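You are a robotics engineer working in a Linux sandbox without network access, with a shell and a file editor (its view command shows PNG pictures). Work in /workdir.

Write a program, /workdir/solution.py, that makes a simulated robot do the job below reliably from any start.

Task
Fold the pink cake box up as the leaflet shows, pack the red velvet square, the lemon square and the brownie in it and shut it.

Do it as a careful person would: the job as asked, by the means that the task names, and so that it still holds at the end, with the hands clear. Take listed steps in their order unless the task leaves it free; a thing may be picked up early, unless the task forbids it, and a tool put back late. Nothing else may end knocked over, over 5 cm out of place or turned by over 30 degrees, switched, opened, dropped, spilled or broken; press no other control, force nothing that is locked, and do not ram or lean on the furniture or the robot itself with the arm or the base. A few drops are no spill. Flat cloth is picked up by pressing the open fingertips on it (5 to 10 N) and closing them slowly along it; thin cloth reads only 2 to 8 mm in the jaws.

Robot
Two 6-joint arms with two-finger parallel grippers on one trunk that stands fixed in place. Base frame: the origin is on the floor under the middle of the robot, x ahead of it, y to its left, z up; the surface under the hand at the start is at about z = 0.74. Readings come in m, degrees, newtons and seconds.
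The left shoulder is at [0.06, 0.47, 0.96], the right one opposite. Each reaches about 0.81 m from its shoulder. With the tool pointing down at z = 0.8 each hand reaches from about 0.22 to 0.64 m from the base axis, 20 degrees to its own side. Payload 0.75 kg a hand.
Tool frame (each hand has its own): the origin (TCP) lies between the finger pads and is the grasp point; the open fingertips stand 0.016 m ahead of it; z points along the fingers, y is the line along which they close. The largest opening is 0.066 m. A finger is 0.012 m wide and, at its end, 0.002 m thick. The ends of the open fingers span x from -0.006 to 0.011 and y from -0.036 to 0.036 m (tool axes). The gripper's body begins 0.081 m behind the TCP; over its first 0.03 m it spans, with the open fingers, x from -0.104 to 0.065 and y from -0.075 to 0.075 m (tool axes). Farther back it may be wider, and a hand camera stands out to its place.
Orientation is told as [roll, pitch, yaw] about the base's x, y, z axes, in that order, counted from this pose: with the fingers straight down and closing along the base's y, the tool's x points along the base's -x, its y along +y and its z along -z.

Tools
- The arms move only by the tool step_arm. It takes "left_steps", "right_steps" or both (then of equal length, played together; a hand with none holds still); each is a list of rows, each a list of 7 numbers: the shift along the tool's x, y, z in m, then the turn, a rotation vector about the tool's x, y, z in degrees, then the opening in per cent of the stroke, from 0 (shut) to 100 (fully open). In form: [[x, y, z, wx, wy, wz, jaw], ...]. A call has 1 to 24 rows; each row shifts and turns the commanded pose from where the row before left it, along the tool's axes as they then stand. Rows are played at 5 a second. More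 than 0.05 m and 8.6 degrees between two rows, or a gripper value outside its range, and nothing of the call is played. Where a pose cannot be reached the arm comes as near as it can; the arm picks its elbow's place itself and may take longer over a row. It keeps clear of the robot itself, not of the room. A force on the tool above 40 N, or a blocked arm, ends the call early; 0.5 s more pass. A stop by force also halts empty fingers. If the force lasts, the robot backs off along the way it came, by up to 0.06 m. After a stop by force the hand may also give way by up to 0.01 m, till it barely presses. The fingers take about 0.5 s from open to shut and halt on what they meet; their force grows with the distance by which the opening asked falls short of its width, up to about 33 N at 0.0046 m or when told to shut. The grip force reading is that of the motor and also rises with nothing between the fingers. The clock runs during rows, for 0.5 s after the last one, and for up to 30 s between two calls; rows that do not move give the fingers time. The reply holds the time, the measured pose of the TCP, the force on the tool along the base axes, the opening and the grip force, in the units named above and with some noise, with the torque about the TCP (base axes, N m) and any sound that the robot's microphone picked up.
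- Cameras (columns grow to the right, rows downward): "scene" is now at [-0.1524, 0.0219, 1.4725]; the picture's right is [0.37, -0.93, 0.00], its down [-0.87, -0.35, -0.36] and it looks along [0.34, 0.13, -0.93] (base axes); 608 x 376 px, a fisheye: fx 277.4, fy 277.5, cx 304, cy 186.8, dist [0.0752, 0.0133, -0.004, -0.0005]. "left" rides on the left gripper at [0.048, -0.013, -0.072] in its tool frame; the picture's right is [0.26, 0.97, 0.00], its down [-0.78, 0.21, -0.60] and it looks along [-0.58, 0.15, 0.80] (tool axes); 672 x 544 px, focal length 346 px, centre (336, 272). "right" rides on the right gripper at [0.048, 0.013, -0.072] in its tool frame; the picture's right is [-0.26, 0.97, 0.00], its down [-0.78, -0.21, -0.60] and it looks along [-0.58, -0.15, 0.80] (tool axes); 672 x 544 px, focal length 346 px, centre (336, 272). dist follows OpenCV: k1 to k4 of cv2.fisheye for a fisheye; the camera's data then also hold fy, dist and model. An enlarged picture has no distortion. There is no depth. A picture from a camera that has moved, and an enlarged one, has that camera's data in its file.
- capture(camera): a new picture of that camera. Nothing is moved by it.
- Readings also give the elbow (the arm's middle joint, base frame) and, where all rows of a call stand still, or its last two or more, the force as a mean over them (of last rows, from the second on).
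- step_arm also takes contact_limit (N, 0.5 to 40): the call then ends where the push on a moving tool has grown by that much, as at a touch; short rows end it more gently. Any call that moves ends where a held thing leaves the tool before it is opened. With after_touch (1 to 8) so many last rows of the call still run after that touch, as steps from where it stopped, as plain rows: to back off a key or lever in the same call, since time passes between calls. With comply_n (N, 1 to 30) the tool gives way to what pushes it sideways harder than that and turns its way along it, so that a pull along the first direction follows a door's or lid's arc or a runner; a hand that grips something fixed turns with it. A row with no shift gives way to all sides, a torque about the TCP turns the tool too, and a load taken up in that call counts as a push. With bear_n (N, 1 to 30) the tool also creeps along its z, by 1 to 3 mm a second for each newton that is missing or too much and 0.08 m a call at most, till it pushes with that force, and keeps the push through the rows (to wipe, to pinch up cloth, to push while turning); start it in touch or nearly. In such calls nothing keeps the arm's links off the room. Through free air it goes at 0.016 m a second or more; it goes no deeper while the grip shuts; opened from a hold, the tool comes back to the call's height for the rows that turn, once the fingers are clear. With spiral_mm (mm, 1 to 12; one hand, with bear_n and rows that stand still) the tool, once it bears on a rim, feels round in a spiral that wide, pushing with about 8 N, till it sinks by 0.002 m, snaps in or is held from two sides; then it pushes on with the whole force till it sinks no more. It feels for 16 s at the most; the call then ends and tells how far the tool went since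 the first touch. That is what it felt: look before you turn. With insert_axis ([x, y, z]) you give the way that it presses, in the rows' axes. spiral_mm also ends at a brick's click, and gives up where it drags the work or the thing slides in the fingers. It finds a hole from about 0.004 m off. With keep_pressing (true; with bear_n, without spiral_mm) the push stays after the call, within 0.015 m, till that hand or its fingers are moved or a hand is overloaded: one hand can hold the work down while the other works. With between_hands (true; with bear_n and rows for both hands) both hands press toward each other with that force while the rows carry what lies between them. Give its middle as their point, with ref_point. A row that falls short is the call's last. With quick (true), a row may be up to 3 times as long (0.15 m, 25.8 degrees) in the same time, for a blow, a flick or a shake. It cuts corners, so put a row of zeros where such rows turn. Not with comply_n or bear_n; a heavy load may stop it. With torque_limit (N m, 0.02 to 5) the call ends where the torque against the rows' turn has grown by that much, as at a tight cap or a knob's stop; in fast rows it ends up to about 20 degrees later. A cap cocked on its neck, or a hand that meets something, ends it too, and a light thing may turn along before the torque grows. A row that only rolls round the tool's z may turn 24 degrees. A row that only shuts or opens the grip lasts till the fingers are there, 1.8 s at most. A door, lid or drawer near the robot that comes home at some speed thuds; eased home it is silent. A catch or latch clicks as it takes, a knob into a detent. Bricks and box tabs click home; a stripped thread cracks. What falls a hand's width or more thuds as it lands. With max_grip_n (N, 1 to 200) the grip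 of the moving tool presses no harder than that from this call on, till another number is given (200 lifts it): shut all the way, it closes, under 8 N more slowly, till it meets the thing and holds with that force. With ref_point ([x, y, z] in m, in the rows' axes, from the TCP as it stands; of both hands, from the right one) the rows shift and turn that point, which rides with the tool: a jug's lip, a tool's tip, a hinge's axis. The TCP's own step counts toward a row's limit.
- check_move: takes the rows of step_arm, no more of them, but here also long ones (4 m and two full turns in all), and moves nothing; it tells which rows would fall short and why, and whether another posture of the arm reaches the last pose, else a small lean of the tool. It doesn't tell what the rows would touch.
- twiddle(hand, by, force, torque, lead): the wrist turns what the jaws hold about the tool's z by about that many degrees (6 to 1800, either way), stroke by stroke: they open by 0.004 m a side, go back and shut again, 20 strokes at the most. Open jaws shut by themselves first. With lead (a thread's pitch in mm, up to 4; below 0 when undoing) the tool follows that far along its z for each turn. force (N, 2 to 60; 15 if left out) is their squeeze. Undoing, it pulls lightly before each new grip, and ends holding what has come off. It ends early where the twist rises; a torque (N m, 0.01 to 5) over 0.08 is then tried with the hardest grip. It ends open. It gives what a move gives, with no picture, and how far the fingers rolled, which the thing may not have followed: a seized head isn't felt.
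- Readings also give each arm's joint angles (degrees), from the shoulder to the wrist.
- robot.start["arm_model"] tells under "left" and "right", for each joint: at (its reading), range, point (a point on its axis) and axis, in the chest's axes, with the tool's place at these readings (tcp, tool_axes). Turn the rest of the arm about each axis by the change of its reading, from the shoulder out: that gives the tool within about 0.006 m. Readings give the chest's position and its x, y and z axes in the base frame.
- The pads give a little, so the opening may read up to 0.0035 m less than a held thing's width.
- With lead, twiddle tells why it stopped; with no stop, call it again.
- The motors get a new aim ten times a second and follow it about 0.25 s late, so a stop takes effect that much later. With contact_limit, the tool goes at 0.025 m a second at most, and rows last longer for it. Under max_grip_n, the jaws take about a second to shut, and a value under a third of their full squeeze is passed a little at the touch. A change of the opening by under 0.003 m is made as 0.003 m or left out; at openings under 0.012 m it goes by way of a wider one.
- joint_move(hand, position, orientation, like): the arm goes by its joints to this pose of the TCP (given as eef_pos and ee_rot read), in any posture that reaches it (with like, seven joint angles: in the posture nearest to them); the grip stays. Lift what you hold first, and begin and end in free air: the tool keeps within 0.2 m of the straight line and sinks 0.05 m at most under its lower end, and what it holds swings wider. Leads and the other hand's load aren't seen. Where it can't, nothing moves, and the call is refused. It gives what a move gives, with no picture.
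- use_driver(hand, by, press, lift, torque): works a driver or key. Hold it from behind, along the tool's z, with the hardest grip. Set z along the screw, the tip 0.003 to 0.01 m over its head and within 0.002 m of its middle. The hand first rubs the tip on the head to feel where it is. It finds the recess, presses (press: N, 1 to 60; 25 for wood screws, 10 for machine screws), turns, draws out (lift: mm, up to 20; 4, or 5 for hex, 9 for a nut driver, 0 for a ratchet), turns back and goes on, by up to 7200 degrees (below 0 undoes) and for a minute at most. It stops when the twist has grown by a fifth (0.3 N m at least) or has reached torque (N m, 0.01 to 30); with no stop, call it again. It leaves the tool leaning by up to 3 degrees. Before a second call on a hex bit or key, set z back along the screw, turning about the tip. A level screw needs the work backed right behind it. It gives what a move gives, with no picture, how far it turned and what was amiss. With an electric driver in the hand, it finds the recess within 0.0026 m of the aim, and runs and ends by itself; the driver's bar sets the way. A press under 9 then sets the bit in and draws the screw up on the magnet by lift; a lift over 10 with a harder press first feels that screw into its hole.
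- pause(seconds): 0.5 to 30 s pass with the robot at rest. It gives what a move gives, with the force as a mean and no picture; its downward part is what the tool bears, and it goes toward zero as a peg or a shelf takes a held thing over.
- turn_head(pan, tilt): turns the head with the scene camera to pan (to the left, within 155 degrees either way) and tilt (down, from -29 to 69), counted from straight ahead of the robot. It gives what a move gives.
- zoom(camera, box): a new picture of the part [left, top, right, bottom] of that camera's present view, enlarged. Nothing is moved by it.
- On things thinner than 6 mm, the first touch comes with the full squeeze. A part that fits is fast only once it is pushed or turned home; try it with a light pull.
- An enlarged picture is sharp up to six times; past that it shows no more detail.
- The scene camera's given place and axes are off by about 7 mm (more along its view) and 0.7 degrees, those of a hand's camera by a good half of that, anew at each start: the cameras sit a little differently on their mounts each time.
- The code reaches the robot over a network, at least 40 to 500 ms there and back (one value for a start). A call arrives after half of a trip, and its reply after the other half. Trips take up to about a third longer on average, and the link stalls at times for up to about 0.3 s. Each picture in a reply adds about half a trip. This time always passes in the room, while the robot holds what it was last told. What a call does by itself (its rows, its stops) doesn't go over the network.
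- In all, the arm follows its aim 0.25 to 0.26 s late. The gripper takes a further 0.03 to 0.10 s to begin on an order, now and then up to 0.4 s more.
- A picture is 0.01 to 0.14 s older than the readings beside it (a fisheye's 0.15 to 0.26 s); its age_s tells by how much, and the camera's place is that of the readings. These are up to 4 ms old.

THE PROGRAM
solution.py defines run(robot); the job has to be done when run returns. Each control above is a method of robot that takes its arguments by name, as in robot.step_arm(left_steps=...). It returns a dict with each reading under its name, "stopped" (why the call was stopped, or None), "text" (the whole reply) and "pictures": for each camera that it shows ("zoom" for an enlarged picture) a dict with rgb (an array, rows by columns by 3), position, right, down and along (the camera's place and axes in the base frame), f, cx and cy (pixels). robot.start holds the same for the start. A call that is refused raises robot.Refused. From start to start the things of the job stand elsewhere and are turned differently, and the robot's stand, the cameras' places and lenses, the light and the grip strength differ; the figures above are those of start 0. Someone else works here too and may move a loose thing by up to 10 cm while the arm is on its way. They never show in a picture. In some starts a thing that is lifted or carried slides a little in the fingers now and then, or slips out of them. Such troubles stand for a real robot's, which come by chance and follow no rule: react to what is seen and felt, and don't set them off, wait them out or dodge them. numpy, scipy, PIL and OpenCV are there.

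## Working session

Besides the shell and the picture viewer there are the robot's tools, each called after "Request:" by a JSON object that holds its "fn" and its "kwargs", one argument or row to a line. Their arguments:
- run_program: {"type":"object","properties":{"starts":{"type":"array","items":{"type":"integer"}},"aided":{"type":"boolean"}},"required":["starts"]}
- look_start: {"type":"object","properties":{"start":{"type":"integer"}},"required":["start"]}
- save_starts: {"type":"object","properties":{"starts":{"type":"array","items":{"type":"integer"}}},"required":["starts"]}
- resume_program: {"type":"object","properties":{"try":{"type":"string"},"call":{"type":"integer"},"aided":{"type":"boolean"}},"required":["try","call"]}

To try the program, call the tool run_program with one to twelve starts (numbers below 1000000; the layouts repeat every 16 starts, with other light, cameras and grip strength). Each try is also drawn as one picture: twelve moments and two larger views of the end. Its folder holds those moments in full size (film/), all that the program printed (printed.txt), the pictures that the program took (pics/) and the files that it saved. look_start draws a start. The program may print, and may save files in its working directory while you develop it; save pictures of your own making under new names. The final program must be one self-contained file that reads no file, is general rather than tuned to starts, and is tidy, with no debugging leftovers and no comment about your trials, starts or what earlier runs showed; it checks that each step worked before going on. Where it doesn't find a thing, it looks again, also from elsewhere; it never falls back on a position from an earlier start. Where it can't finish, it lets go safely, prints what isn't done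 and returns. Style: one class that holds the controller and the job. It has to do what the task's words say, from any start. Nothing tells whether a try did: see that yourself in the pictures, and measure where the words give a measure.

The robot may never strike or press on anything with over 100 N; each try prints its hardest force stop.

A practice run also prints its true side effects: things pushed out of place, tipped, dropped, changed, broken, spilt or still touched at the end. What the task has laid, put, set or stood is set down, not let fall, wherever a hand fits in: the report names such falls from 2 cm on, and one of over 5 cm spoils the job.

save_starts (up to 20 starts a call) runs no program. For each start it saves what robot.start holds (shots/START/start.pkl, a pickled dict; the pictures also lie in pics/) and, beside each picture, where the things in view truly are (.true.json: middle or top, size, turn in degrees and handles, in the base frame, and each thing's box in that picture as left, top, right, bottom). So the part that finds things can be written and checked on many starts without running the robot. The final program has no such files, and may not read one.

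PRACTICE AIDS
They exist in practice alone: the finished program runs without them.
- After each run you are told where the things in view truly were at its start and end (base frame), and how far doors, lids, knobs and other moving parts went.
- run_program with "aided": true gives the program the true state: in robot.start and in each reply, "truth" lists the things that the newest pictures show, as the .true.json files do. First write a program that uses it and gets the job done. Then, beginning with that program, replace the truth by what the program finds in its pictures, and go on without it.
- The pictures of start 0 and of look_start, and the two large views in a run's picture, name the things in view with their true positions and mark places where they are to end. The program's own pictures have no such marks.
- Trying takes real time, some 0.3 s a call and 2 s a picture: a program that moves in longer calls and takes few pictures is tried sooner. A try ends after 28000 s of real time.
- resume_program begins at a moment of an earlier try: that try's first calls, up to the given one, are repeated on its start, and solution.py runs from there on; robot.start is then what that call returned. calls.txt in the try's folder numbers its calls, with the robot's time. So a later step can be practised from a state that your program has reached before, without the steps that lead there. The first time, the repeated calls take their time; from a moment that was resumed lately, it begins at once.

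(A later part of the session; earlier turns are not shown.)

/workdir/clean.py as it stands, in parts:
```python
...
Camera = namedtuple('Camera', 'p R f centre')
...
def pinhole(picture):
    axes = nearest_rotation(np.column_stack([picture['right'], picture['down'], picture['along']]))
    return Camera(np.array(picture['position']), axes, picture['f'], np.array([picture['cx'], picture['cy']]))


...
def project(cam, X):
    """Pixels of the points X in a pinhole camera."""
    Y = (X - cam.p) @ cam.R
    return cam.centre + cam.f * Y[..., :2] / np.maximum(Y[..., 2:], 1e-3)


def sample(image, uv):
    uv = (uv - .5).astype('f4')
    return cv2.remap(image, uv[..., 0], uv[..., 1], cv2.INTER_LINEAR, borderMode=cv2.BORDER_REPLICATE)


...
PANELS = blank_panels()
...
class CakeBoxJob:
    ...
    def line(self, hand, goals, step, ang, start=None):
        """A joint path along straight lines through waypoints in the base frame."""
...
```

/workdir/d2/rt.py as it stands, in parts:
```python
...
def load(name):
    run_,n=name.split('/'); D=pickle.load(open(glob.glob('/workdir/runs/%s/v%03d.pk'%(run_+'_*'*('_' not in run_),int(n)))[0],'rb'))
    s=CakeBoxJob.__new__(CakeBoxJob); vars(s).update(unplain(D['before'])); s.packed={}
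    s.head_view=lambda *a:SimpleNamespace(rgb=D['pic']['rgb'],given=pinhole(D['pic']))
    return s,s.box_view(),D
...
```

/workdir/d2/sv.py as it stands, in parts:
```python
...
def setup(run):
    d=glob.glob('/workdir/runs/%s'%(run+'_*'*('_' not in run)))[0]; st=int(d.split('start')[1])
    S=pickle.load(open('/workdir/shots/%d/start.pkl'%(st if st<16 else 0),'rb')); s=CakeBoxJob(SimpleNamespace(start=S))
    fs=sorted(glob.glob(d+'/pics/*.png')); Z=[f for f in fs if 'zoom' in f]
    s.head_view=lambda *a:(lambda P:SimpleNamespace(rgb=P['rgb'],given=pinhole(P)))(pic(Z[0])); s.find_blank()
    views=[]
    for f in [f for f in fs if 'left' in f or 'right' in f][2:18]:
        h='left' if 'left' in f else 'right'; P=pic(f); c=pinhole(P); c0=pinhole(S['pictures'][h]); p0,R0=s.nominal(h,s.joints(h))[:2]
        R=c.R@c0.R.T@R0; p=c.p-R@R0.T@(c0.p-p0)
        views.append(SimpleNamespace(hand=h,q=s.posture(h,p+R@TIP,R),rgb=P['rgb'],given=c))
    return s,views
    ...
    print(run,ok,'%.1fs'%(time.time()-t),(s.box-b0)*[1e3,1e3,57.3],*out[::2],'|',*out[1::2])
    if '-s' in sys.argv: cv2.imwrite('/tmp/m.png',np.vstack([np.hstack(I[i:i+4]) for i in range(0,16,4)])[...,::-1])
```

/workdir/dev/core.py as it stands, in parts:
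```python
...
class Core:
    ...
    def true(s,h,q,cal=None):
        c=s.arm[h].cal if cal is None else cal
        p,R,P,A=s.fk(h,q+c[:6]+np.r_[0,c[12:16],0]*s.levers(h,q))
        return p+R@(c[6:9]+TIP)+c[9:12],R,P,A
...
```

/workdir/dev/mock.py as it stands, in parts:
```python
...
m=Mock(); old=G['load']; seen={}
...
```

```bash
cd /workdir && ls runs/087_start2/ | head -50 && ls shots/ && python3 - <<'E'
import pickle,glob,json,numpy as np
for f in sorted(glob.glob('runs/087_start2/[ch]*.pk')):
    d=pickle.load(open(f,'rb'))
    print(f,d.keys(),d['pic']['rgb'].shape,d['pic']['f'],[ (t['name'][:10],np.round(t['centre'],3).tolist(),t['yaw']) for t in d['truth'] if not t['name'].startswith('pink')])
print(json.dumps([t for t in json.load(open(glob.glob('shots/0/pics/*scene.true.json')[0])) if not t['name'].startswith('pink')])[:3000] if glob.glob('shots/0/pics/*scene.true.json') else glob.glob('shots/0/*'))
E
```

```text
c401.pk
c402.pk
calls.txt
film
film.png
h404.pk
h406.pk
h408.pk
h410.pk
h412.pk
h414.pk
pics
printed.txt
solution.py
0
1
10
11
12
13
14
15
2
3
4
5
6
7
8
9
runs/087_start2/c401.pk dict_keys(['pic', 'truth', 'cam']) (608, 608, 3) 1060.7 [('red velvet', [0.415, 0.312, 0.755], -31.0), ('lemon squa', [0.556, 0.323, 0.754], -55.0), ('brownie', [0.433, -0.281, 0.752], 74.0), ('butter cub', [0.315, -0.433, 0.757], -85.0), ('butter pla', [0.315, -0.46, 0.744], -90.0), ('butter cub', [0.315, -0.487, 0.757], -94.0), ('creaming p', [0.445, -0.46, 0.786], 0.0), ('push pop l', [0.43, 0.473, 0.754], -90.0), ('push pop l', [0.52, 0.473, 0.754], -90.0), ('swirl-topp', [0.437, 0.572, 0.766], -90.0)]
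runs/087_start2/c402.pk dict_keys(['pic', 'truth', 'cam']) (608, 608, 3) 1046.0 [('red velvet', [0.415, 0.312, 0.755], -31.0), ('lemon squa', [0.556, 0.323, 0.754], -55.0), ('brownie', [0.433, -0.281, 0.752], 74.0), ('butter cub', [0.315, -0.433, 0.757], -85.0), ('butter pla', [0.315, -0.46, 0.744], -90.0), ('butter cub', [0.315, -0.487, 0.757], -94.0), ('creaming p', [0.445, -0.46, 0.786], 0.0), ('push pop l', [0.43, 0.473, 0.754], -90.0), ('push pop l', [0.52, 0.473, 0.754], -90.0), ('swirl-topp', [0.437, 0.572, 0.766], -90.0)]
runs/087_start2/h404.pk dict_keys(['pic', 'truth', 'cam']) (544, 672, 3) 346.3 [('red velvet', [0.415, 0.312, 0.755], -31.0), ('lemon squa', [0.556, 0.323, 0.754], -55.0), ('brownie', [0.433, -0.281, 0.752], 74.0), ('butter cub', [0.315, -0.433, 0.757], -85.0), ('butter pla', [0.315, -0.46, 0.744], -90.0), ('butter cub', [0.315, -0.487, 0.757], -94.0), ('push pop l', [0.43, 0.473, 0.754], -90.0), ('creaming p', [0.445, -0.46, 0.786], 0.0), ('push pop l', [0.52, 0.473, 0.754], -90.0), ('swirl-topp', [0.437, 0.572, 0.766], -90.0)]
runs/087_start2/h406.pk dict_keys(['pic', 'truth', 'cam']) (544, 672, 3) 346.3 [('red velvet', [0.415, 0.312, 0.755], -31.0), ('lemon squa', [0.556, 0.323, 0.754], -55.0), ('brownie', [0.433, -0.281, 0.752], 74.0), ('butter cub', [0.315, -0.433, 0.757], -85.0), ('push pop l', [0.43, 0.473, 0.754], -90.0), ('butter pla', [0.315, -0.46, 0.744], -90.0), ('butter cub', [0.315, -0.487, 0.757], -94.0), ('push pop l', [0.52, 0.473, 0.754], -90.0), ('creaming p', [0.445, -0.46, 0.786], 0.0), ('swirl-topp', [0.437, 0.572, 0.766], -90.0), ('flat-toppe', [0.513, 0.572, 0.761], -90.0)]
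runs/087_start2/h408.pk dict_keys(['pic', 'truth', 'cam']) (544, 672, 3) 346.3 [('red velvet', [0.415, 0.312, 0.755], -31.0), ('lemon squa', [0.556, 0.323, 0.754], -55.0), ('brownie', [0.433, -0.281, 0.752], 74.0), ('butter cub', [0.315, -0.433, 0.757], -85.0), ('push pop l', [0.52, 0.473, 0.754], -90.0), ('butter pla', [0.315, -0.46, 0.744], -90.0), ('butter cub', [0.315, -0.487, 0.757], -94.0), ('creaming p', [0.445, -0.46, 0.786], 0.0), ('push pop l', [0.43, 0.473, 0.754], -90.0), ('flat-toppe', [0.513, 0.572, 0.761], -90.0), ('swirl-topp', [0.437, 0.572, 0.766], -90.0)]
runs/087_start2/h410.pk dict_keys(['pic', 'truth', 'cam']) (544, 672, 3) 346.3 [('red velvet', [0.415, 0.312, 0.755], -31.0), ('lemon squa', [0.556, 0.323, 0.754], -55.0), ('brownie', [0.433, -0.281, 0.752], 74.0), ('push pop l', [0.52, 0.473, 0.754], -90.0), ('butter cub', [0.315, -0.433, 0.757], -85.0), ('butter pla', [0.315, -0.46, 0.744], -90.0), ('butter cub', [0.315, -0.487, 0.757], -94.0), ('push pop l', [0.43, 0.473, 0.754], -90.0), ('creaming p', [0.445, -0.46, 0.786], 0.0), ('flat-toppe', [0.513, 0.572, 0.761], -90.0), ('swirl-topp', [0.437, 0.572, 0.766], -90.0)]
runs/087_start2/h412.pk dict_keys(['pic', 'truth', 'cam']) (544, 672, 3) 346.3 [('red velvet', [0.415, 0.312, 0.755], -31.0), ('lemon squa', [0.556, 0.323, 0.754], -55.0), ('brownie', [0.433, -0.281, 0.752], 74.0), ('push pop l', [0.52, 0.473, 0.754], -90.0), ('creaming p', [0.445, -0.46, 0.786], 0.0), ('push pop l', [0.43, 0.473, 0.754], -90.0), ('butter cub', [0.315, -0.433, 0.757], -85.0), ('butter pla', [0.315, -0.46, 0.744], -90.0)]
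runs/087_start2/h414.pk dict_keys(['pic', 'truth', 'cam']) (544, 672, 3) 346.3 [('red velvet', [0.415, 0.312, 0.755], -31.0), ('lemon squa', [0.556, 0.323, 0.754], -55.0), ('brownie', [0.485, -0.3, 0.752], 72.0), ('push pop l', [0.52, 0.473, 0.754], -90.0), ('creaming p', [0.445, -0.46, 0.786], 0.0), ('butter cub', [0.315, -0.433, 0.757], -85.0), ('push pop l', [0.43, 0.473, 0.754], -90.0), ('butter pla', [0.315, -0.46, 0.744], -90.0)]Traceback (most recent call last):
  File "<stdin>", line 5, in <module>
TypeError: string indices must be integers, not 'str'
```

```bash
cd /workdir; cat d2/mock.py
```

```text
"""dry run of the fold primitives with perfect tracking: python3 d2/mock.py [dx dy dheading] [names]"""
import cv2,sys,os,pickle,numpy as np,itertools,traceback
from scipy.spatial import cKDTree
os.chdir('/tmp'); exec(compile(''.join(open('/workdir/src/'+f).read() for f in sorted(os.listdir('/workdir/src')) if f.startswith('p')),'/workdir/clean.py','exec'))
def boxpts(x,y,z,d=10):
    A=[np.linspace(a,b,int((b-a)/d)+2) for a,b in(x,y,z)]; P=np.array(list(itertools.product(*A))); return P[((P==P.min(0))|(P==P.max(0))).any(1)]
BODY=np.vstack([boxpts((-38,22),(-75,75),(-123,-97)),boxpts((22,66),(-24,24),(-115,-92)),boxpts((-122,-70),(-22,22),(-162,-113)),boxpts((-70,20),(-25,25),(-162,-123)),boxpts((-32,32),(-32,32),(-250,-162),15)])
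def cloud(s,h,q,jaw):
    F=[(x,g*(jaw/2+y),-d) for d in range(0,97,8) for g in(1,-1) for x in(-4.9-.35*min(d,70),0,4.9+.25*min(d,70)) for y in(.09*min(d,60),2.2+.42*min(d,55))]
    p,R,P,A=s.actual(h,q); return p+np.vstack([BODY,F])@R.T/1000
class Mock:
    class Refused(Exception): pass
    def __init__(m): m.start=pickle.load(open('/workdir/shots/7/start.pkl','rb')); m.n=0; m.rows=0
    def reply(m,**kw):
        m.n+=1; m.rows+=len(kw.get('left_steps',kw.get('right_steps',[]))); r=dict(m.start); r['stopped']=None
        for h in BOTH:
            q=m.s.arm[h].q; p,R=m.s.nominal(h,q)[:2]; r[h+'_eef_pos']=p; r[h+'_ee_rot']=to_rpy(R); r[h+'_joint angles']=np.degrees(np.insert(q,2,0)); r[h+'_opening']=(m.s.arm[h].jaw or getattr(m,'held',0))/1000
        return r
    def __getattr__(m,k): return m.reply
seen={}; LOW=[]
class M(CakeBoxJob):
    def play(s,paths,hold=0,**kw):
        fr=[f for f in traceback.extract_stack() if f.filename.endswith('clean.py')]; where=fr[0].name+':%d'%fr[0].lineno+(' '+fr[-1].name if fr[-1].name!='go' else ''); o,Rb=s.box_frame(); last={h:s.arm[h].q for h in BOTH}
        for k in range(max(map(len,paths.values()))):
            st={h:paths[h][min(k,len(paths[h])-1)][:2] if h in paths else (s.arm[h].q,s.arm[h].jaw) for h in BOTH}; C={h:cloud(s,h,*st[h]) for h in BOTH}; n=len(BODY)
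            D={'hands':(cKDTree(C['left']).query(C['right'],distance_upper_bound=.03)[0].min(),.015)}
            for h in paths:
                X=C[h]; q=st[h][0]; D['table']=min(D.get('table',(1,)),(X[:n,2].min()-.74,.012)); D[h+' platform']=(np.maximum(X[:,0]-.185,X[:,2]-.843).min(),.006)
                D[h+' j4']=(abs(np.degrees(q[4]))/1e3,.012); L=s.arm[h].limits; g=np.degrees(np.minimum(q-L[:,0],L[:,1]-q)); D[h+' limit%d'%g.argmin()]=(g.min()/1e3,.006)
                D[h+' jump']=(-np.degrees(np.abs(q-last[h]).max())/1e3,-.02); last[h]=q; LOW.append(X[X[:,2]<.778][:,:2])
                for nm,(Q,t) in panel_poses(s.angle).items():
                    if Q[2,2]<.97:
                        Y=((X[:None if 'fly' in where else n]-o)@Rb*1000-t)@Q; near=Y[(np.abs(Y[:,2]-1.4)<6)&(panel_at(Y)==list(PANELS).index(nm))]
                        if len(near): D[h+' '+nm]=(np.abs(near[:,2]-1.4).min()/1e3,.006)
            for k2,(d,lim) in D.items():
                if d<lim: seen[where,k2]=min(seen.get((where,k2),1),d)
        super().play(paths,hold,**kw)
def S(**k): return {(g+' ' if n not in('front','back','lid','flap') else '')+n.replace('_',' '):v for n,v in k.items() for g in BOTH}
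def side(h,**k): return {h+' '+n.replace('_',' '):v for n,v in k.items()}
W=S(front=66,back=76); E=dict(W,**S(front_ear=75,back_ear=50)); UPS=dict(outer=90,top=88,inner=92,front_ear=90,back_ear=90); RL=dict(E,**side('right',**UPS)); BX=dict(S(front=65,back=70,**UPS)); BF=dict(BX,front=90,flap=61,**S(wing=54))
CASES=[('slide_blank',(),{}),('prise_front',(),{}),('prise_front',(),S(front=18)),('prise_front',(),S(front=40)),('prise_wing',(),S(front=75)),('roll_back',(),S(front=75,wing=14)),('slide_blank',(),W),('fold_ears',('left',),W),('fold_ears',('right',),W),
 ('prise_side',('right',),E),('lift_side',('right',),E),('roll_side',('right',),dict(E,**side('right',outer=31,inner=12))),('seat_tab',('right',),RL),('lift_side',('left',),RL),('roll_side',('left',),dict(RL,**side('left',outer=31,inner=12))),
 ('shift_box',(),BX),('stand_front',(),BX),('fold_flap',(),dict(BX,front=90)),('fold_wings',(),dict(BX,front=90,flap=61)),('shift_box',(),BF),('tuck_wings',(),BF),('shut_lid',(),dict(BF,back=89,lid=6,**S(wing=100))),('press_lid',(),dict(BF,back=90,lid=85,flap=90,**S(wing=95)))]
def fresh():
    m=Mock(); s=m.s=M(m); s.reply=m.reply(); s.rest(); seen.clear(); return s
def report(name):
    out={}
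    for (w,k),d in seen.items(): out.setdefault(w,[]).append('%s %.0f'%(k.replace('left','L').replace('right','R'),d*1e3))
    for w,v in out.items(): print('  ',w,', '.join(v))
    seen.clear()
if __name__=='__main__':
    nums=[float(a) for a in sys.argv[1:] if not a[0].isalpha()] or [0,0,0]; names=[a for a in sys.argv[1:] if a[0].isalpha()]; tot=0
    for name,args,ang in CASES:
        if names and name not in names: continue
        s=fresh(); s.box=WORK_PLACE+np.array(nums)*[.001,.001,np.pi/180]; s.robot.held=46*(name in('prise_wing','prise_side')); s.angle.update(ang); s.locked={h for h in BOTH if s.angle[h+' outer']>80}
        try: getattr(s,name)(*args); s.angle.update(s.expected); s.rest()
        except Trouble as e: print('TROUBLE',name,e,[f.lineno for f in traceback.extract_tb(e.__traceback__)][1:3])
        report(name); tot+=s.robot.rows
    print('rows',tot); pickle.dump(np.vstack(LOW),open('/tmp/low.pk','wb'))
```

```bash
cd /workdir && ls shots/0 shots/0/pics && python3 - <<'E'
import pickle,glob,json,numpy as np
for k in range(16):
    seen={}
    for f in glob.glob('shots/%d/**/*.true.json'%k,recursive=True):
        d=json.load(open(f)); 
        if k==0 and 'scene' in f: print(type(d),list(d)[:5])
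        L=d if isinstance(d,list) else [v for v in d.values() if isinstance(v,list)][0]
        for t in L:
            if not t['name'].startswith('pink'): seen[t['name']+str(np.round(t.get('centre',t.get('top')),2))]=t
    if k==0:
        for t in seen.values(): print(t)
    print(k,'; '.join('%s %d,%d'%(t['name'][:11],t['centre'][0]*1e3,t['centre'][1]*1e3)+(' y%d'%t['yaw'] if t['name'][:3] in('red','lem','bro') else '') for t in sorted(seen.values(),key=lambda t:t['name']) if 'centre' in t and abs(t['centre'][1])<.5))
E
```

```text
shots/0:
pics
start.pkl

shots/0/pics:
000_left.json
000_left.png
000_left.true.json
000_right.json
000_right.png
000_right.true.json
000_scene.json
000_scene.png
000_scene.true.json
<class 'dict'> ['time_s', 'things']
{'name': 'red velvet square', 'centre': [0.295, 0.29, 0.755], 'size': [0.046, 0.046, 0.03], 'yaw': 57.0, 'tilt': 0, 'foot_top_z': [0.74, 0.77], 'box': [399, 9, 477, 97]}
{'name': 'lemon square', 'centre': [0.461, 0.26, 0.754], 'size': [0.046, 0.046, 0.028], 'yaw': -25.0, 'tilt': 0, 'foot_top_z': [0.74, 0.768], 'box': [314, 186, 371, 246]}
{'name': 'brownie', 'centre': [0.338, -0.296, 0.752], 'size': [0.046, 0.046, 0.025], 'yaw': -91.0, 'tilt': 0, 'foot_top_z': [0.74, 0.765]}
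0 brownie 338,-296 y-91; lemon squar 461,260 y-25; red velvet  295,290 y57
1 brownie 497,-285 y37; lemon squar 528,227 y-46; red velvet  498,305 y150
2 brownie 433,-281 y74; lemon squar 556,323 y-55; red velvet  415,312 y-31
3 brownie 602,-301 y108; lemon squar 465,226 y-23; red velvet  345,232 y17
4 brownie 396,-290 y150; lemon squar 470,243 y-130; push pop li 430,473; red velvet  379,278 y-54
5 brownie 480,-317 y-157; lemon squar 524,233 y53; red velvet  286,252 y4
6 brownie 281,-306 y-174; lemon squar 297,242 y77; red velvet  399,254 y-17
7 brownie 433,-307 y-84; lemon squar 418,264 y124; red velvet  338,334 y145
8 brownie 337,-419 y106; lemon squar 501,222 y172; red velvet  308,240 y134
9 brownie 306,-290 y-101; lemon squar 355,249 y86; red velvet  431,288 y-36
10 brownie 319,-297 y73; lemon squar 563,298 y59; red velvet  379,292 y-137
11 brownie 424,-316 y-95; lemon squar 465,267 y84; red velvet  329,267 y-53
12 brownie 246,-279 y-2; lemon squar 474,258 y-20; red velvet  284,225 y105
13 brownie 552,-286 y126; lemon squar 469,316 y116; red velvet  294,311 y-76
14 brownie 422,-312 y91; lemon squar 522,317 y-155; red velvet  496,223 y-120
15 brownie 299,-285 y21; lemon squar 487,317 y-159; red velvet  542,236 y-141
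```

```bash
cd /workdir && ls runs | tail -30 | tr '\n' ' '; ls runs/072_start2/pics | head -8; python3 - <<'E'
import pickle,glob,json,numpy as np,cv2
exec(open('clean.py').read())
# rectified overview of the start pictures (fisheye), with true cakes drawn
tiles=[]
for k in (0,3,8,12,6,13):
    S=pickle.load(open('shots/%d/start.pkl'%k,'rb')); e=S['pictures']['scene']; cam=pinhole(e)
    x,y=np.mgrid[850:100:-2,650:-650:-2]; X=np.dstack([x,y,np.full(x.shape,740)])/1000
    Y=(X-cam.p)@cam.R; K=np.array([[e['f'],0,e['cx']],[0,e['fy'],e['cy']],[0,0,1]])
    uv=cv2.fisheye.distortPoints((Y[...,:2]/Y[...,2:]).reshape(1,-1,2),K,np.array(e['dist'])).reshape(*x.shape,2)
    im=sample(e['rgb'],uv).copy()
    for a in range(200,801,100): cv2.line(im,(0,(850-a)//2),(8,(850-a)//2),(255,255,0),1); cv2.putText(im,str(a),(10,(850-a)//2+4),0,.35,(255,255,0))
    for a in range(-600,601,100): cv2.putText(im,str(a),((650-a)//2-12,12),0,.35,(255,255,0)); cv2.line(im,((650-a)//2,14),((650-a)//2,22),(255,255,0),1)
    cv2.putText(im,'start %d'%k,(280,360),0,.6,(255,255,255)); tiles.append(im)
cv2.imwrite('/tmp/m.png',np.vstack([np.hstack(tiles[i:i+2]) for i in (0,2,4)])[...,::-1])
E
```

```text
061_start1 061_start13 061_start15 062_start13 063_start13 064_start13 065_start13 066_start13 067_start13 068_start13 069_start13 070_start13 071_start13 072_start14 072_start2 073_start2 074_start2 075_start2 076_start2 077_start2 078_start2 079_start2 080_start2 081_start2 082_start2 083_start2 084_start2 085_start2 086_start2 087_start2 000_left.json
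000_left.png
000_right.json
000_right.png
000_scene.json
000_scene.png
006_scene.json
006_scene.png
```

View /tmp/m.png

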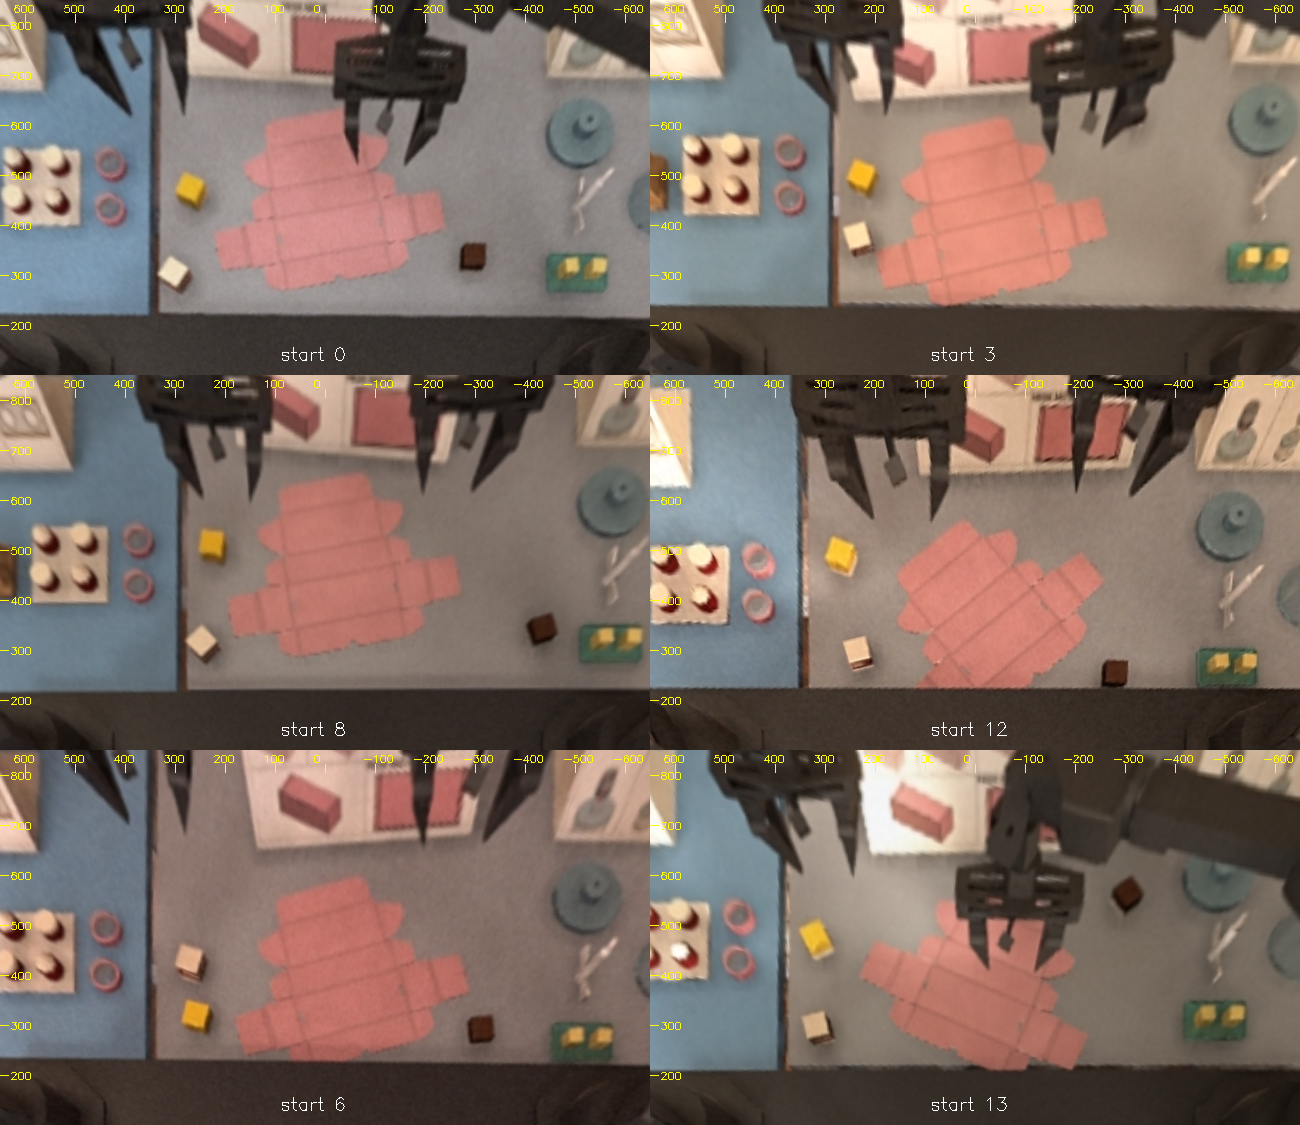

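```bash
cd /workdir
python3 - <<'E'
import pickle,glob,json,numpy as np,cv2
exec(open('clean.py').read())
np.set_printoptions(precision=2,suppress=True,linewidth=200)
def proj(e,X):
    cam=pinhole(e)
    if 'dist' not in e or e.get('dist') is None: return project(cam,X)
    Y=(X-cam.p)@cam.R; K=np.array([[e['f'],0,e['cx']],[0,e['fy'],e['cy']],[0,0,1]])
    return cv2.fisheye.distortPoints((Y[...,:2]/Y[...,2:]).reshape(1,-1,2),K,np.array(e['dist'])).reshape(*X.shape[:-1],2)
out={}
for k in range(16):
    S=pickle.load(open('shots/%d/start.pkl'%k,'rb')); e=S['pictures']['scene']
    x,y=np.mgrid[260:600:5,-420:280:5]; G=sample(e['rgb'],proj(e,np.dstack([x,y,np.full(x.shape,740)])/1000)).reshape(-1,3).astype(float)
    G=G[(G[:,0]<1.3*G[:,1])&(G[:,1]>70)]; tab=np.median(G,0); row=[]
    for t in json.load(open('shots/%d/pics/000_scene.true.json'%k))['things']:
        if t['name'][:6] in('red ve','lemon ','browni','butter') and 'plate' not in t['name'] or t['name']=='pink cake box':
            x,y=np.mgrid[-6:7:2,-6:7:2]; c=np.array(t['centre']); X=np.dstack([x/1e3+c[0],y/1e3+c[1],np.full(x.shape,t['foot_top_z'][1])])
            col=np.median(sample(e['rgb'],proj(e,X)).reshape(-1,3),0); L=np.log((col+4)/(tab+4)); out.setdefault(t['name'][:6],[]).append([L[1],L[0]-L[1],L[1]-L[2],*col])
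    out.setdefault('table',[]).append([0,0,0,*tab])
for n,v in out.items(): v=np.array(v); print(n,len(v),'\n  min',v.min(0),'\n  med',np.median(v,0),'\n  max',v.max(0))
for f in sorted(glob.glob('runs/087_start2/[ch]*.pk')):
    d=pickle.load(open(f,'rb')); e=d['pic']; cam=Camera(*d['cam'][1:]) if isinstance(d['cam'][0],str) else Camera(*d['cam'])
    G=e['rgb'].reshape(-1,3).astype(float); G=G[(G[:,0]<1.3*G[:,1])&(G[:,1]>70)&(G[:,2]<1.1*G[:,0])]; tab=np.median(G,0); s=f[-7:]+str(tab)
    for t in d['truth']:
        if t['name'][:6] in('red ve','lemon ','browni'):
            x,y=np.mgrid[-10:11:2,-10:11:2]; c=np.array(t['centre']); uv=project(cam,np.dstack([x/1e3+c[0],y/1e3+c[1],np.full(x.shape,t['foot_top_z'][1])]))
            if (uv>0).all() and (uv<e['rgb'].shape[1::-1]).all():
                col=np.median(sample(e['rgb'],uv).reshape(-1,3),0); L=np.log((col+4)/(tab+4)); s+=' %s %s %s'%(t['name'][:3],np.array([L[1],L[0]-L[1],L[1]-L[2]]),col)
    print(s)
E
```

```text
pink c 16 
  min [ -0.03   0.32  -0.01 170.   104.    94.  ] 
  med [  0.04   0.34   0.   214.   134.5  120.  ] 
  max [  0.1    0.37   0.02 238.   151.   143.  ]
red ve 16 
  min [  0.34   0.01   0.12 192.   165.   130.  ] 
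  med [  0.44   0.06   0.14 239.5  198.5  155.5 ] 
  max [  0.55   0.09   0.16 255.   223.   191.  ]
lemon  16 
  min [ -0.18   0.1    0.85 173.   120.    25.  ] 
  med [  0.28   0.19   1.37 231.5  168.5   38.5 ] 
  max [  0.54   0.25   1.55 254.   199.    59.  ]
browni 16 
  min [-1.53  0.05 -0.03 50.   26.   14.  ] 
  med [-1.16  0.49  0.39 70.5  38.   21.5 ] 
  max [-0.89  0.53  0.46 84.   56.   50.  ]
table 16 
  min [  0.   0.   0. 110.  98.  90.] 
  med [  0.    0.    0.  147.  130.5 117. ] 
  max [  0.   0.   0. 165. 144. 135.]
c401.pk[155. 145. 133.] red [0.39 0.07 0.14] [248. 216. 171.] lem [0.21 0.21 1.6 ] [238. 180.  30.]
c402.pk[158. 147. 135.] bro [-1.05  0.48  0.36] [88. 49. 30.]
h404.pk[172. 157. 143.] red [0.35 0.04 0.13] [255. 224. 179.] lem [0.18 0.2  1.56] [253. 188.  33.]
h406.pk[157. 143. 131.] red [0.31 0.08 0.14] [233. 196. 155.] lem [0.21 0.2  1.48] [238. 177.  34.]
h408.pk[161. 146. 131.] lem [0.23 0.18 1.55] [246. 185.  32.]
h410.pk[160. 146. 132.] lem [0.19 0.2  1.58] [240. 178.  30.]
h412.pk[145. 132. 120.] bro [-1.08  0.5   0.37] [79. 42. 25.]
h414.pk[148. 135. 124.] bro [-1.47  0.54  0.49] [56. 28. 14.]
```

```bash
cd /workdir && python3 d2/mock.py >/dev/null; python3 - <<'E'
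import pickle,numpy as np,cv2
exec(open('clean.py').read())
P=pickle.load(open('/tmp/low.pk','rb'))*1000
im=np.full((560,1000,3),255,'u1')
def px(x,y): return int(500-y),int(720-x)
for pn in PANELS.values(): cv2.polylines(im,[np.int32([px(370+u,v) for u,v in pn.shape])],True,(150,100,255))
for x,y in P: cv2.circle(im,px(x,y),1,(0,0,0))
for a in range(200,701,50): cv2.putText(im,str(a),(0,px(a,0)[1]+4),0,.4,(255,0,0)); cv2.line(im,(30,px(a,0)[1]),(1000,px(a,0)[1]),(255,220,200))
for a in range(-450,451,50): cv2.putText(im,str(a),(px(0,a)[0]-12,12),0,.4,(255,0,0)); cv2.line(im,(px(0,a)[0],15),(px(0,a)[0],560),(255,220,200))
cv2.imwrite('/tmp/m.png',im)
E
```

```text
(no output)
```

View /tmp/m.png

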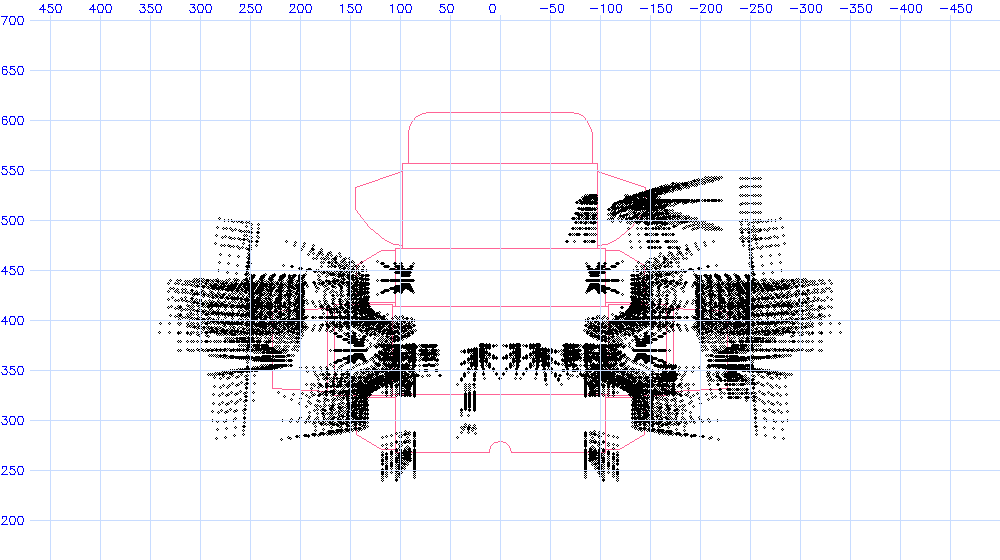

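```bash
cd /workdir && sed -i 's/LOW.append(X\[X\[:,2\]<.778\]\[:,:2\])/LOW.append(X[X[:,2]<.785])/' d2/mock.py && for n in slide_blank prise_front prise_wing roll_back fold_ears prise_side lift_side roll_side stand_front shift_box fold_flap fold_wings; do python3 d2/mock.py $n >/dev/null; python3 - $n <<'E'
import pickle,numpy as np,sys
P=pickle.load(open('/tmp/low.pk','rb'))*1000; P[:,2]-=740
for g in(1,-1):
  for z in(33,42):
    Q=P[(P[:,1]*g>180)&(P[:,2]<z)]
    if len(Q): print(sys.argv[1],g,'z<%d'%z,'x %d..%d  |y|<%d'%(Q[:,0].min(),Q[:,0].max(),abs(Q[:,1]).max()))
E
done; python3 - <<'E'
import pickle
S=pickle.load(open('/workdir/runs/077_start2/s400.pkl','rb')); print({k:round(v) for k,v in S['angle'].items()},S['box'])
E
cat runs/077_start2/printed.txt
```

```text
prise_wing -1 z<42 x 465..465  |y|<180
roll_back -1 z<33 x 492..540  |y|<218
roll_back -1 z<42 x 323..542  |y|<261
fold_ears 1 z<33 x 281..499  |y|<283
fold_ears 1 z<42 x 279..502  |y|<291
fold_ears -1 z<33 x 281..499  |y|<283
fold_ears -1 z<42 x 279..502  |y|<291
prise_side -1 z<33 x 326..354  |y|<252
prise_side -1 z<42 x 318..354  |y|<260
lift_side 1 z<33 x 346..388  |y|<287
lift_side 1 z<42 x 344..392  |y|<294
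lift_side -1 z<33 x 346..388  |y|<287
lift_side -1 z<42 x 344..392  |y|<294
{'front': 90, 'back': 75, 'lid': -8, 'flap': 55, 'left front ear': 79, 'left back ear': 87, 'left wing': 51, 'left outer': 90, 'left top': 97, 'left inner': 96, 'right front ear': 79, 'right back ear': 94, 'right wing': 50, 'right outer': 90, 'right top': 86, 'right inner': 93} [ 0.35869224  0.00063417 -0.0096934 ]
#350 shift_box | Rfe78? | -1,1,-0 
#361 stand_front | F91? Lt96(88) Rbe90? Rt89 | -10,3,-0 
#373 fold_flap | fl66? Lbe85? | -14,4,-1 
#386 shift_box | lid-6? | 1,-1,-0 ERR[ 1.8  0.5 -0.8] 
#400 fold_wings | B75? fl55? Lw51 Li96? Rw50 | -11,1,-1 
#411 tuck_wings | B102? lid-13? fl61? Lfe78(89) Lw104(100) Rbe96? Rw100? | -8,20,-2 
#420 shut_lid | B96? lid29? fl95? | -18,23,-2 m21
#429 shut_lid | lid87? | -19,25,-4 m5
#436 press_lid | lid56? | 1,15,-3 
end #436 sim 893s real 245s cpu 8s
```

Request:
{"fn": "save_starts", "kwargs": {
  "starts": [16,17,18,19,20,21,22,23,24,25,26,27,28,29,30,31,32,33,34,35]
}}

```text
shots/16: start.pkl, pics/000_scene.true.json, pics/000_right.true.json, pics/000_left.true.json
shots/17: start.pkl, pics/000_scene.true.json, pics/000_right.true.json, pics/000_left.true.json
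shots/18: start.pkl, pics/000_scene.true.json, pics/000_right.true.json, pics/000_left.true.json
shots/19: start.pkl, pics/000_scene.true.json, pics/000_right.true.json, pics/000_left.true.json
shots/20: start.pkl, pics/000_scene.true.json, pics/000_right.true.json, pics/000_left.true.json
shots/21: start.pkl, pics/000_scene.true.json, pics/000_right.true.json, pics/000_left.true.json
shots/22: start.pkl, pics/000_scene.true.json, pics/000_right.true.json, pics/000_left.true.json
shots/23: start.pkl, pics/000_scene.true.json, pics/000_right.true.json, pics/000_left.true.json
shots/24: start.pkl, pics/000_scene.true.json, pics/000_right.true.json, pics/000_left.true.json
shots/25: start.pkl, pics/000_scene.true.json, pics/000_right.true.json, pics/000_left.true.json
shots/26: start.pkl, pics/000_scene.true.json, pics/000_right.true.json, pics/000_left.true.json
shots/27: start.pkl, pics/000_scene.true.json, pics/000_right.true.json, pics/000_left.true.json
shots/28: start.pkl, pics/000_scene.true.json, pics/000_right.true.json, pics/000_left.true.json
shots/29: start.pkl, pics/000_scene.true.json, pics/000_right.true.json, pics/000_left.true.json
shots/30: start.pkl, pics/000_scene.true.json, pics/000_right.true.json, pics/000_left.true.json
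shots/31: start.pkl, pics/000_scene.true.json, pics/000_right.true.json, pics/000_left.true.json
shots/32: start.pkl, pics/000_scene.true.json, pics/000_right.true.json, pics/000_left.true.json
shots/33: start.pkl, pics/000_scene.true.json, pics/000_right.true.json, pics/000_left.true.json
shots/34: start.pkl, pics/000_scene.true.json, pics/000_right.true.json, pics/000_left.true.json
shots/35: start.pkl, pics/000_scene.true.json, pics/000_right.true.json, pics/000_left.true.json
```

Request:
{"fn": "save_starts", "kwargs": {
  "starts": [36,37,38,39,40,41,42,43,44,45,46,47,48,49,50,51,52,53,54,55]
}}

```text
shots/36: start.pkl, pics/000_scene.true.json, pics/000_right.true.json, pics/000_left.true.json
shots/37: start.pkl, pics/000_scene.true.json, pics/000_right.true.json, pics/000_left.true.json
shots/38: start.pkl, pics/000_scene.true.json, pics/000_right.true.json, pics/000_left.true.json
shots/39: start.pkl, pics/000_scene.true.json, pics/000_right.true.json, pics/000_left.true.json
shots/40: start.pkl, pics/000_scene.true.json, pics/000_right.true.json, pics/000_left.true.json
shots/41: start.pkl, pics/000_scene.true.json, pics/000_right.true.json, pics/000_left.true.json
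shots/42: start.pkl, pics/000_scene.true.json, pics/000_right.true.json, pics/000_left.true.json
shots/43: start.pkl, pics/000_scene.true.json, pics/000_right.true.json, pics/000_left.true.json
shots/44: start.pkl, pics/000_scene.true.json, pics/000_right.true.json, pics/000_left.true.json
shots/45: start.pkl, pics/000_scene.true.json, pics/000_right.true.json, pics/000_left.true.json
shots/46: start.pkl, pics/000_scene.true.json, pics/000_right.true.json, pics/000_left.true.json
shots/47: start.pkl, pics/000_scene.true.json, pics/000_right.true.json, pics/000_left.true.json
shots/48: start.pkl, pics/000_scene.true.json, pics/000_right.true.json, pics/000_left.true.json
shots/49: start.pkl, pics/000_scene.true.json, pics/000_right.true.json, pics/000_left.true.json
shots/50: start.pkl, pics/000_scene.true.json, pics/000_right.true.json, pics/000_left.true.json
shots/51: start.pkl, pics/000_scene.true.json, pics/000_right.true.json, pics/000_left.true.json
shots/52: start.pkl, pics/000_scene.true.json, pics/000_right.true.json, pics/000_left.true.json
shots/53: start.pkl, pics/000_scene.true.json, pics/000_right.true.json, pics/000_left.true.json
shots/54: start.pkl, pics/000_scene.true.json, pics/000_right.true.json, pics/000_left.true.json
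shots/55: start.pkl, pics/000_scene.true.json, pics/000_right.true.json, pics/000_left.true.json
```

```bash
cd /workdir && cat > d2/col.py <<'E'
import pickle,glob,json,numpy as np,cv2
exec(open('/workdir/clean.py').read())
np.set_printoptions(precision=2,suppress=True,linewidth=200)
def proj(e,X):
    cam=pinhole(e)
    if e.get('dist') is None: return project(cam,X)
    Y=(X-cam.p)@cam.R; K=np.array([[e['f'],0,e['cx']],[0,e['fy'],e['cy']],[0,0,1]])
    return cv2.fisheye.distortPoints((Y[...,:2]/Y[...,2:]).reshape(1,-1,2),K,np.array(e['dist'])).reshape(*X.shape[:-1],2)
out={}; pos={}; tiles=[]
for k in range(56):
    S=pickle.load(open('shots/%d/start.pkl'%k,'rb')); e=S['pictures']['scene']
    x,y=np.mgrid[260:600:5,-420:280:5]; G=sample(e['rgb'],proj(e,np.dstack([x,y,np.full(x.shape,740)])/1000)).reshape(-1,3).astype(float)
    G=G[(G[:,0]<1.3*G[:,1])&(G[:,1]>60)]; tab=np.median(G,0)
    x,y=np.mgrid[760:180:-5,520:-560:-5]; tiles.append(sample(e['rgb'],proj(e,np.dstack([x,y,np.full(x.shape,740)])/1000)))
    for t in json.load(open('shots/%d/pics/000_scene.true.json'%k))['things']:
        if t['name'][:6] in('red ve','lemon ','browni','butter') and 'plate' not in t['name'] or t['name']=='pink cake box':
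            x,y=np.mgrid[-6:7:2,-6:7:2]; c=np.array(t['centre']); X=np.dstack([x/1e3+c[0],y/1e3+c[1],np.full(x.shape,t['foot_top_z'][1])]); pos.setdefault((k%16,t['name'][:3]),[]).append([*c[:2]*1e3,t['yaw']])
            col=np.median(sample(e['rgb'],proj(e,X)).reshape(-1,3),0); L=np.log((col+4)/(tab+4)); out.setdefault(t['name'][:6],[]).append([L[1],L[0]-L[1],L[1]-L[2],*col,k])
    out.setdefault('table',[]).append([0,0,0,*tab,k])
for n,v in out.items(): v=np.array(v); print(n,len(v),'\n  min',v.min(0)[:6],v[v.argmin(0)[:3],6],'\n  med',np.median(v,0)[:6],'\n  max',v.max(0)[:6],v[v.argmax(0)[:3],6])
print(pos[3,'red'],pos[12,'pin'])
cv2.imwrite('/tmp/m.png',np.vstack([np.hstack(tiles[i:i+7]) for i in range(0,56,7)])[...,::-1])
E
python3 d2/col.py
```

```text
pink c 56 
  min [ -0.04   0.26  -0.01 139.    81.    70.  ] [32. 50.  6.] 
  med [  0.04   0.34   0.   208.   133.   119.  ] 
  max [  0.1    0.38   0.03 255.   182.   169.  ] [47. 23. 44.]
red ve 56 
  min [ -0.69  -0.07   0.08 100.    63.    43.  ] [31. 39. 50.] 
  med [  0.43   0.07   0.14 227.5  196.   153.5 ] 
  max [  0.7    0.35   0.26 255.   255.   218.  ] [18. 31. 31.]
lemon  56 
  min [ -0.18   0.03   0.67 168.   118.    24.  ] [ 5. 50. 21.] 
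  med [  0.28   0.18   1.29 219.5  161.    38.  ] 
  max [  0.54   0.25   1.62 255.   231.    88.  ] [13.  5. 42.]
browni 56 
  min [-1.66  0.05 -0.03 37.   18.    8.  ] [19.  3.  3.] 
  med [-1.17  0.49  0.39 67.5  35.5  20.  ] 
  max [ -0.16   0.55   0.58 142.   119.   103.  ] [21. 20. 20.]
table 56 
  min [ 0.  0.  0. 92. 79. 70.] [0. 0. 0.] 
  med [  0.    0.    0.  142.  129.5 116. ] 
  max [  0.   0.   0. 183. 170. 161.] [0. 0. 0.]
[[np.float64(345.0), np.float64(232.0), 17.0], [np.float64(345.0), np.float64(232.0), 17.0], [np.float64(345.0), np.float64(232.0), 17.0], [np.float64(345.0), np.float64(232.0), 17.0]] [[np.float64(322.0), np.float64(-63.0), -51.0], [np.float64(322.0), np.float64(-63.0), -51.0], [np.float64(322.0), np.float64(-63.0), -51.0]]
```

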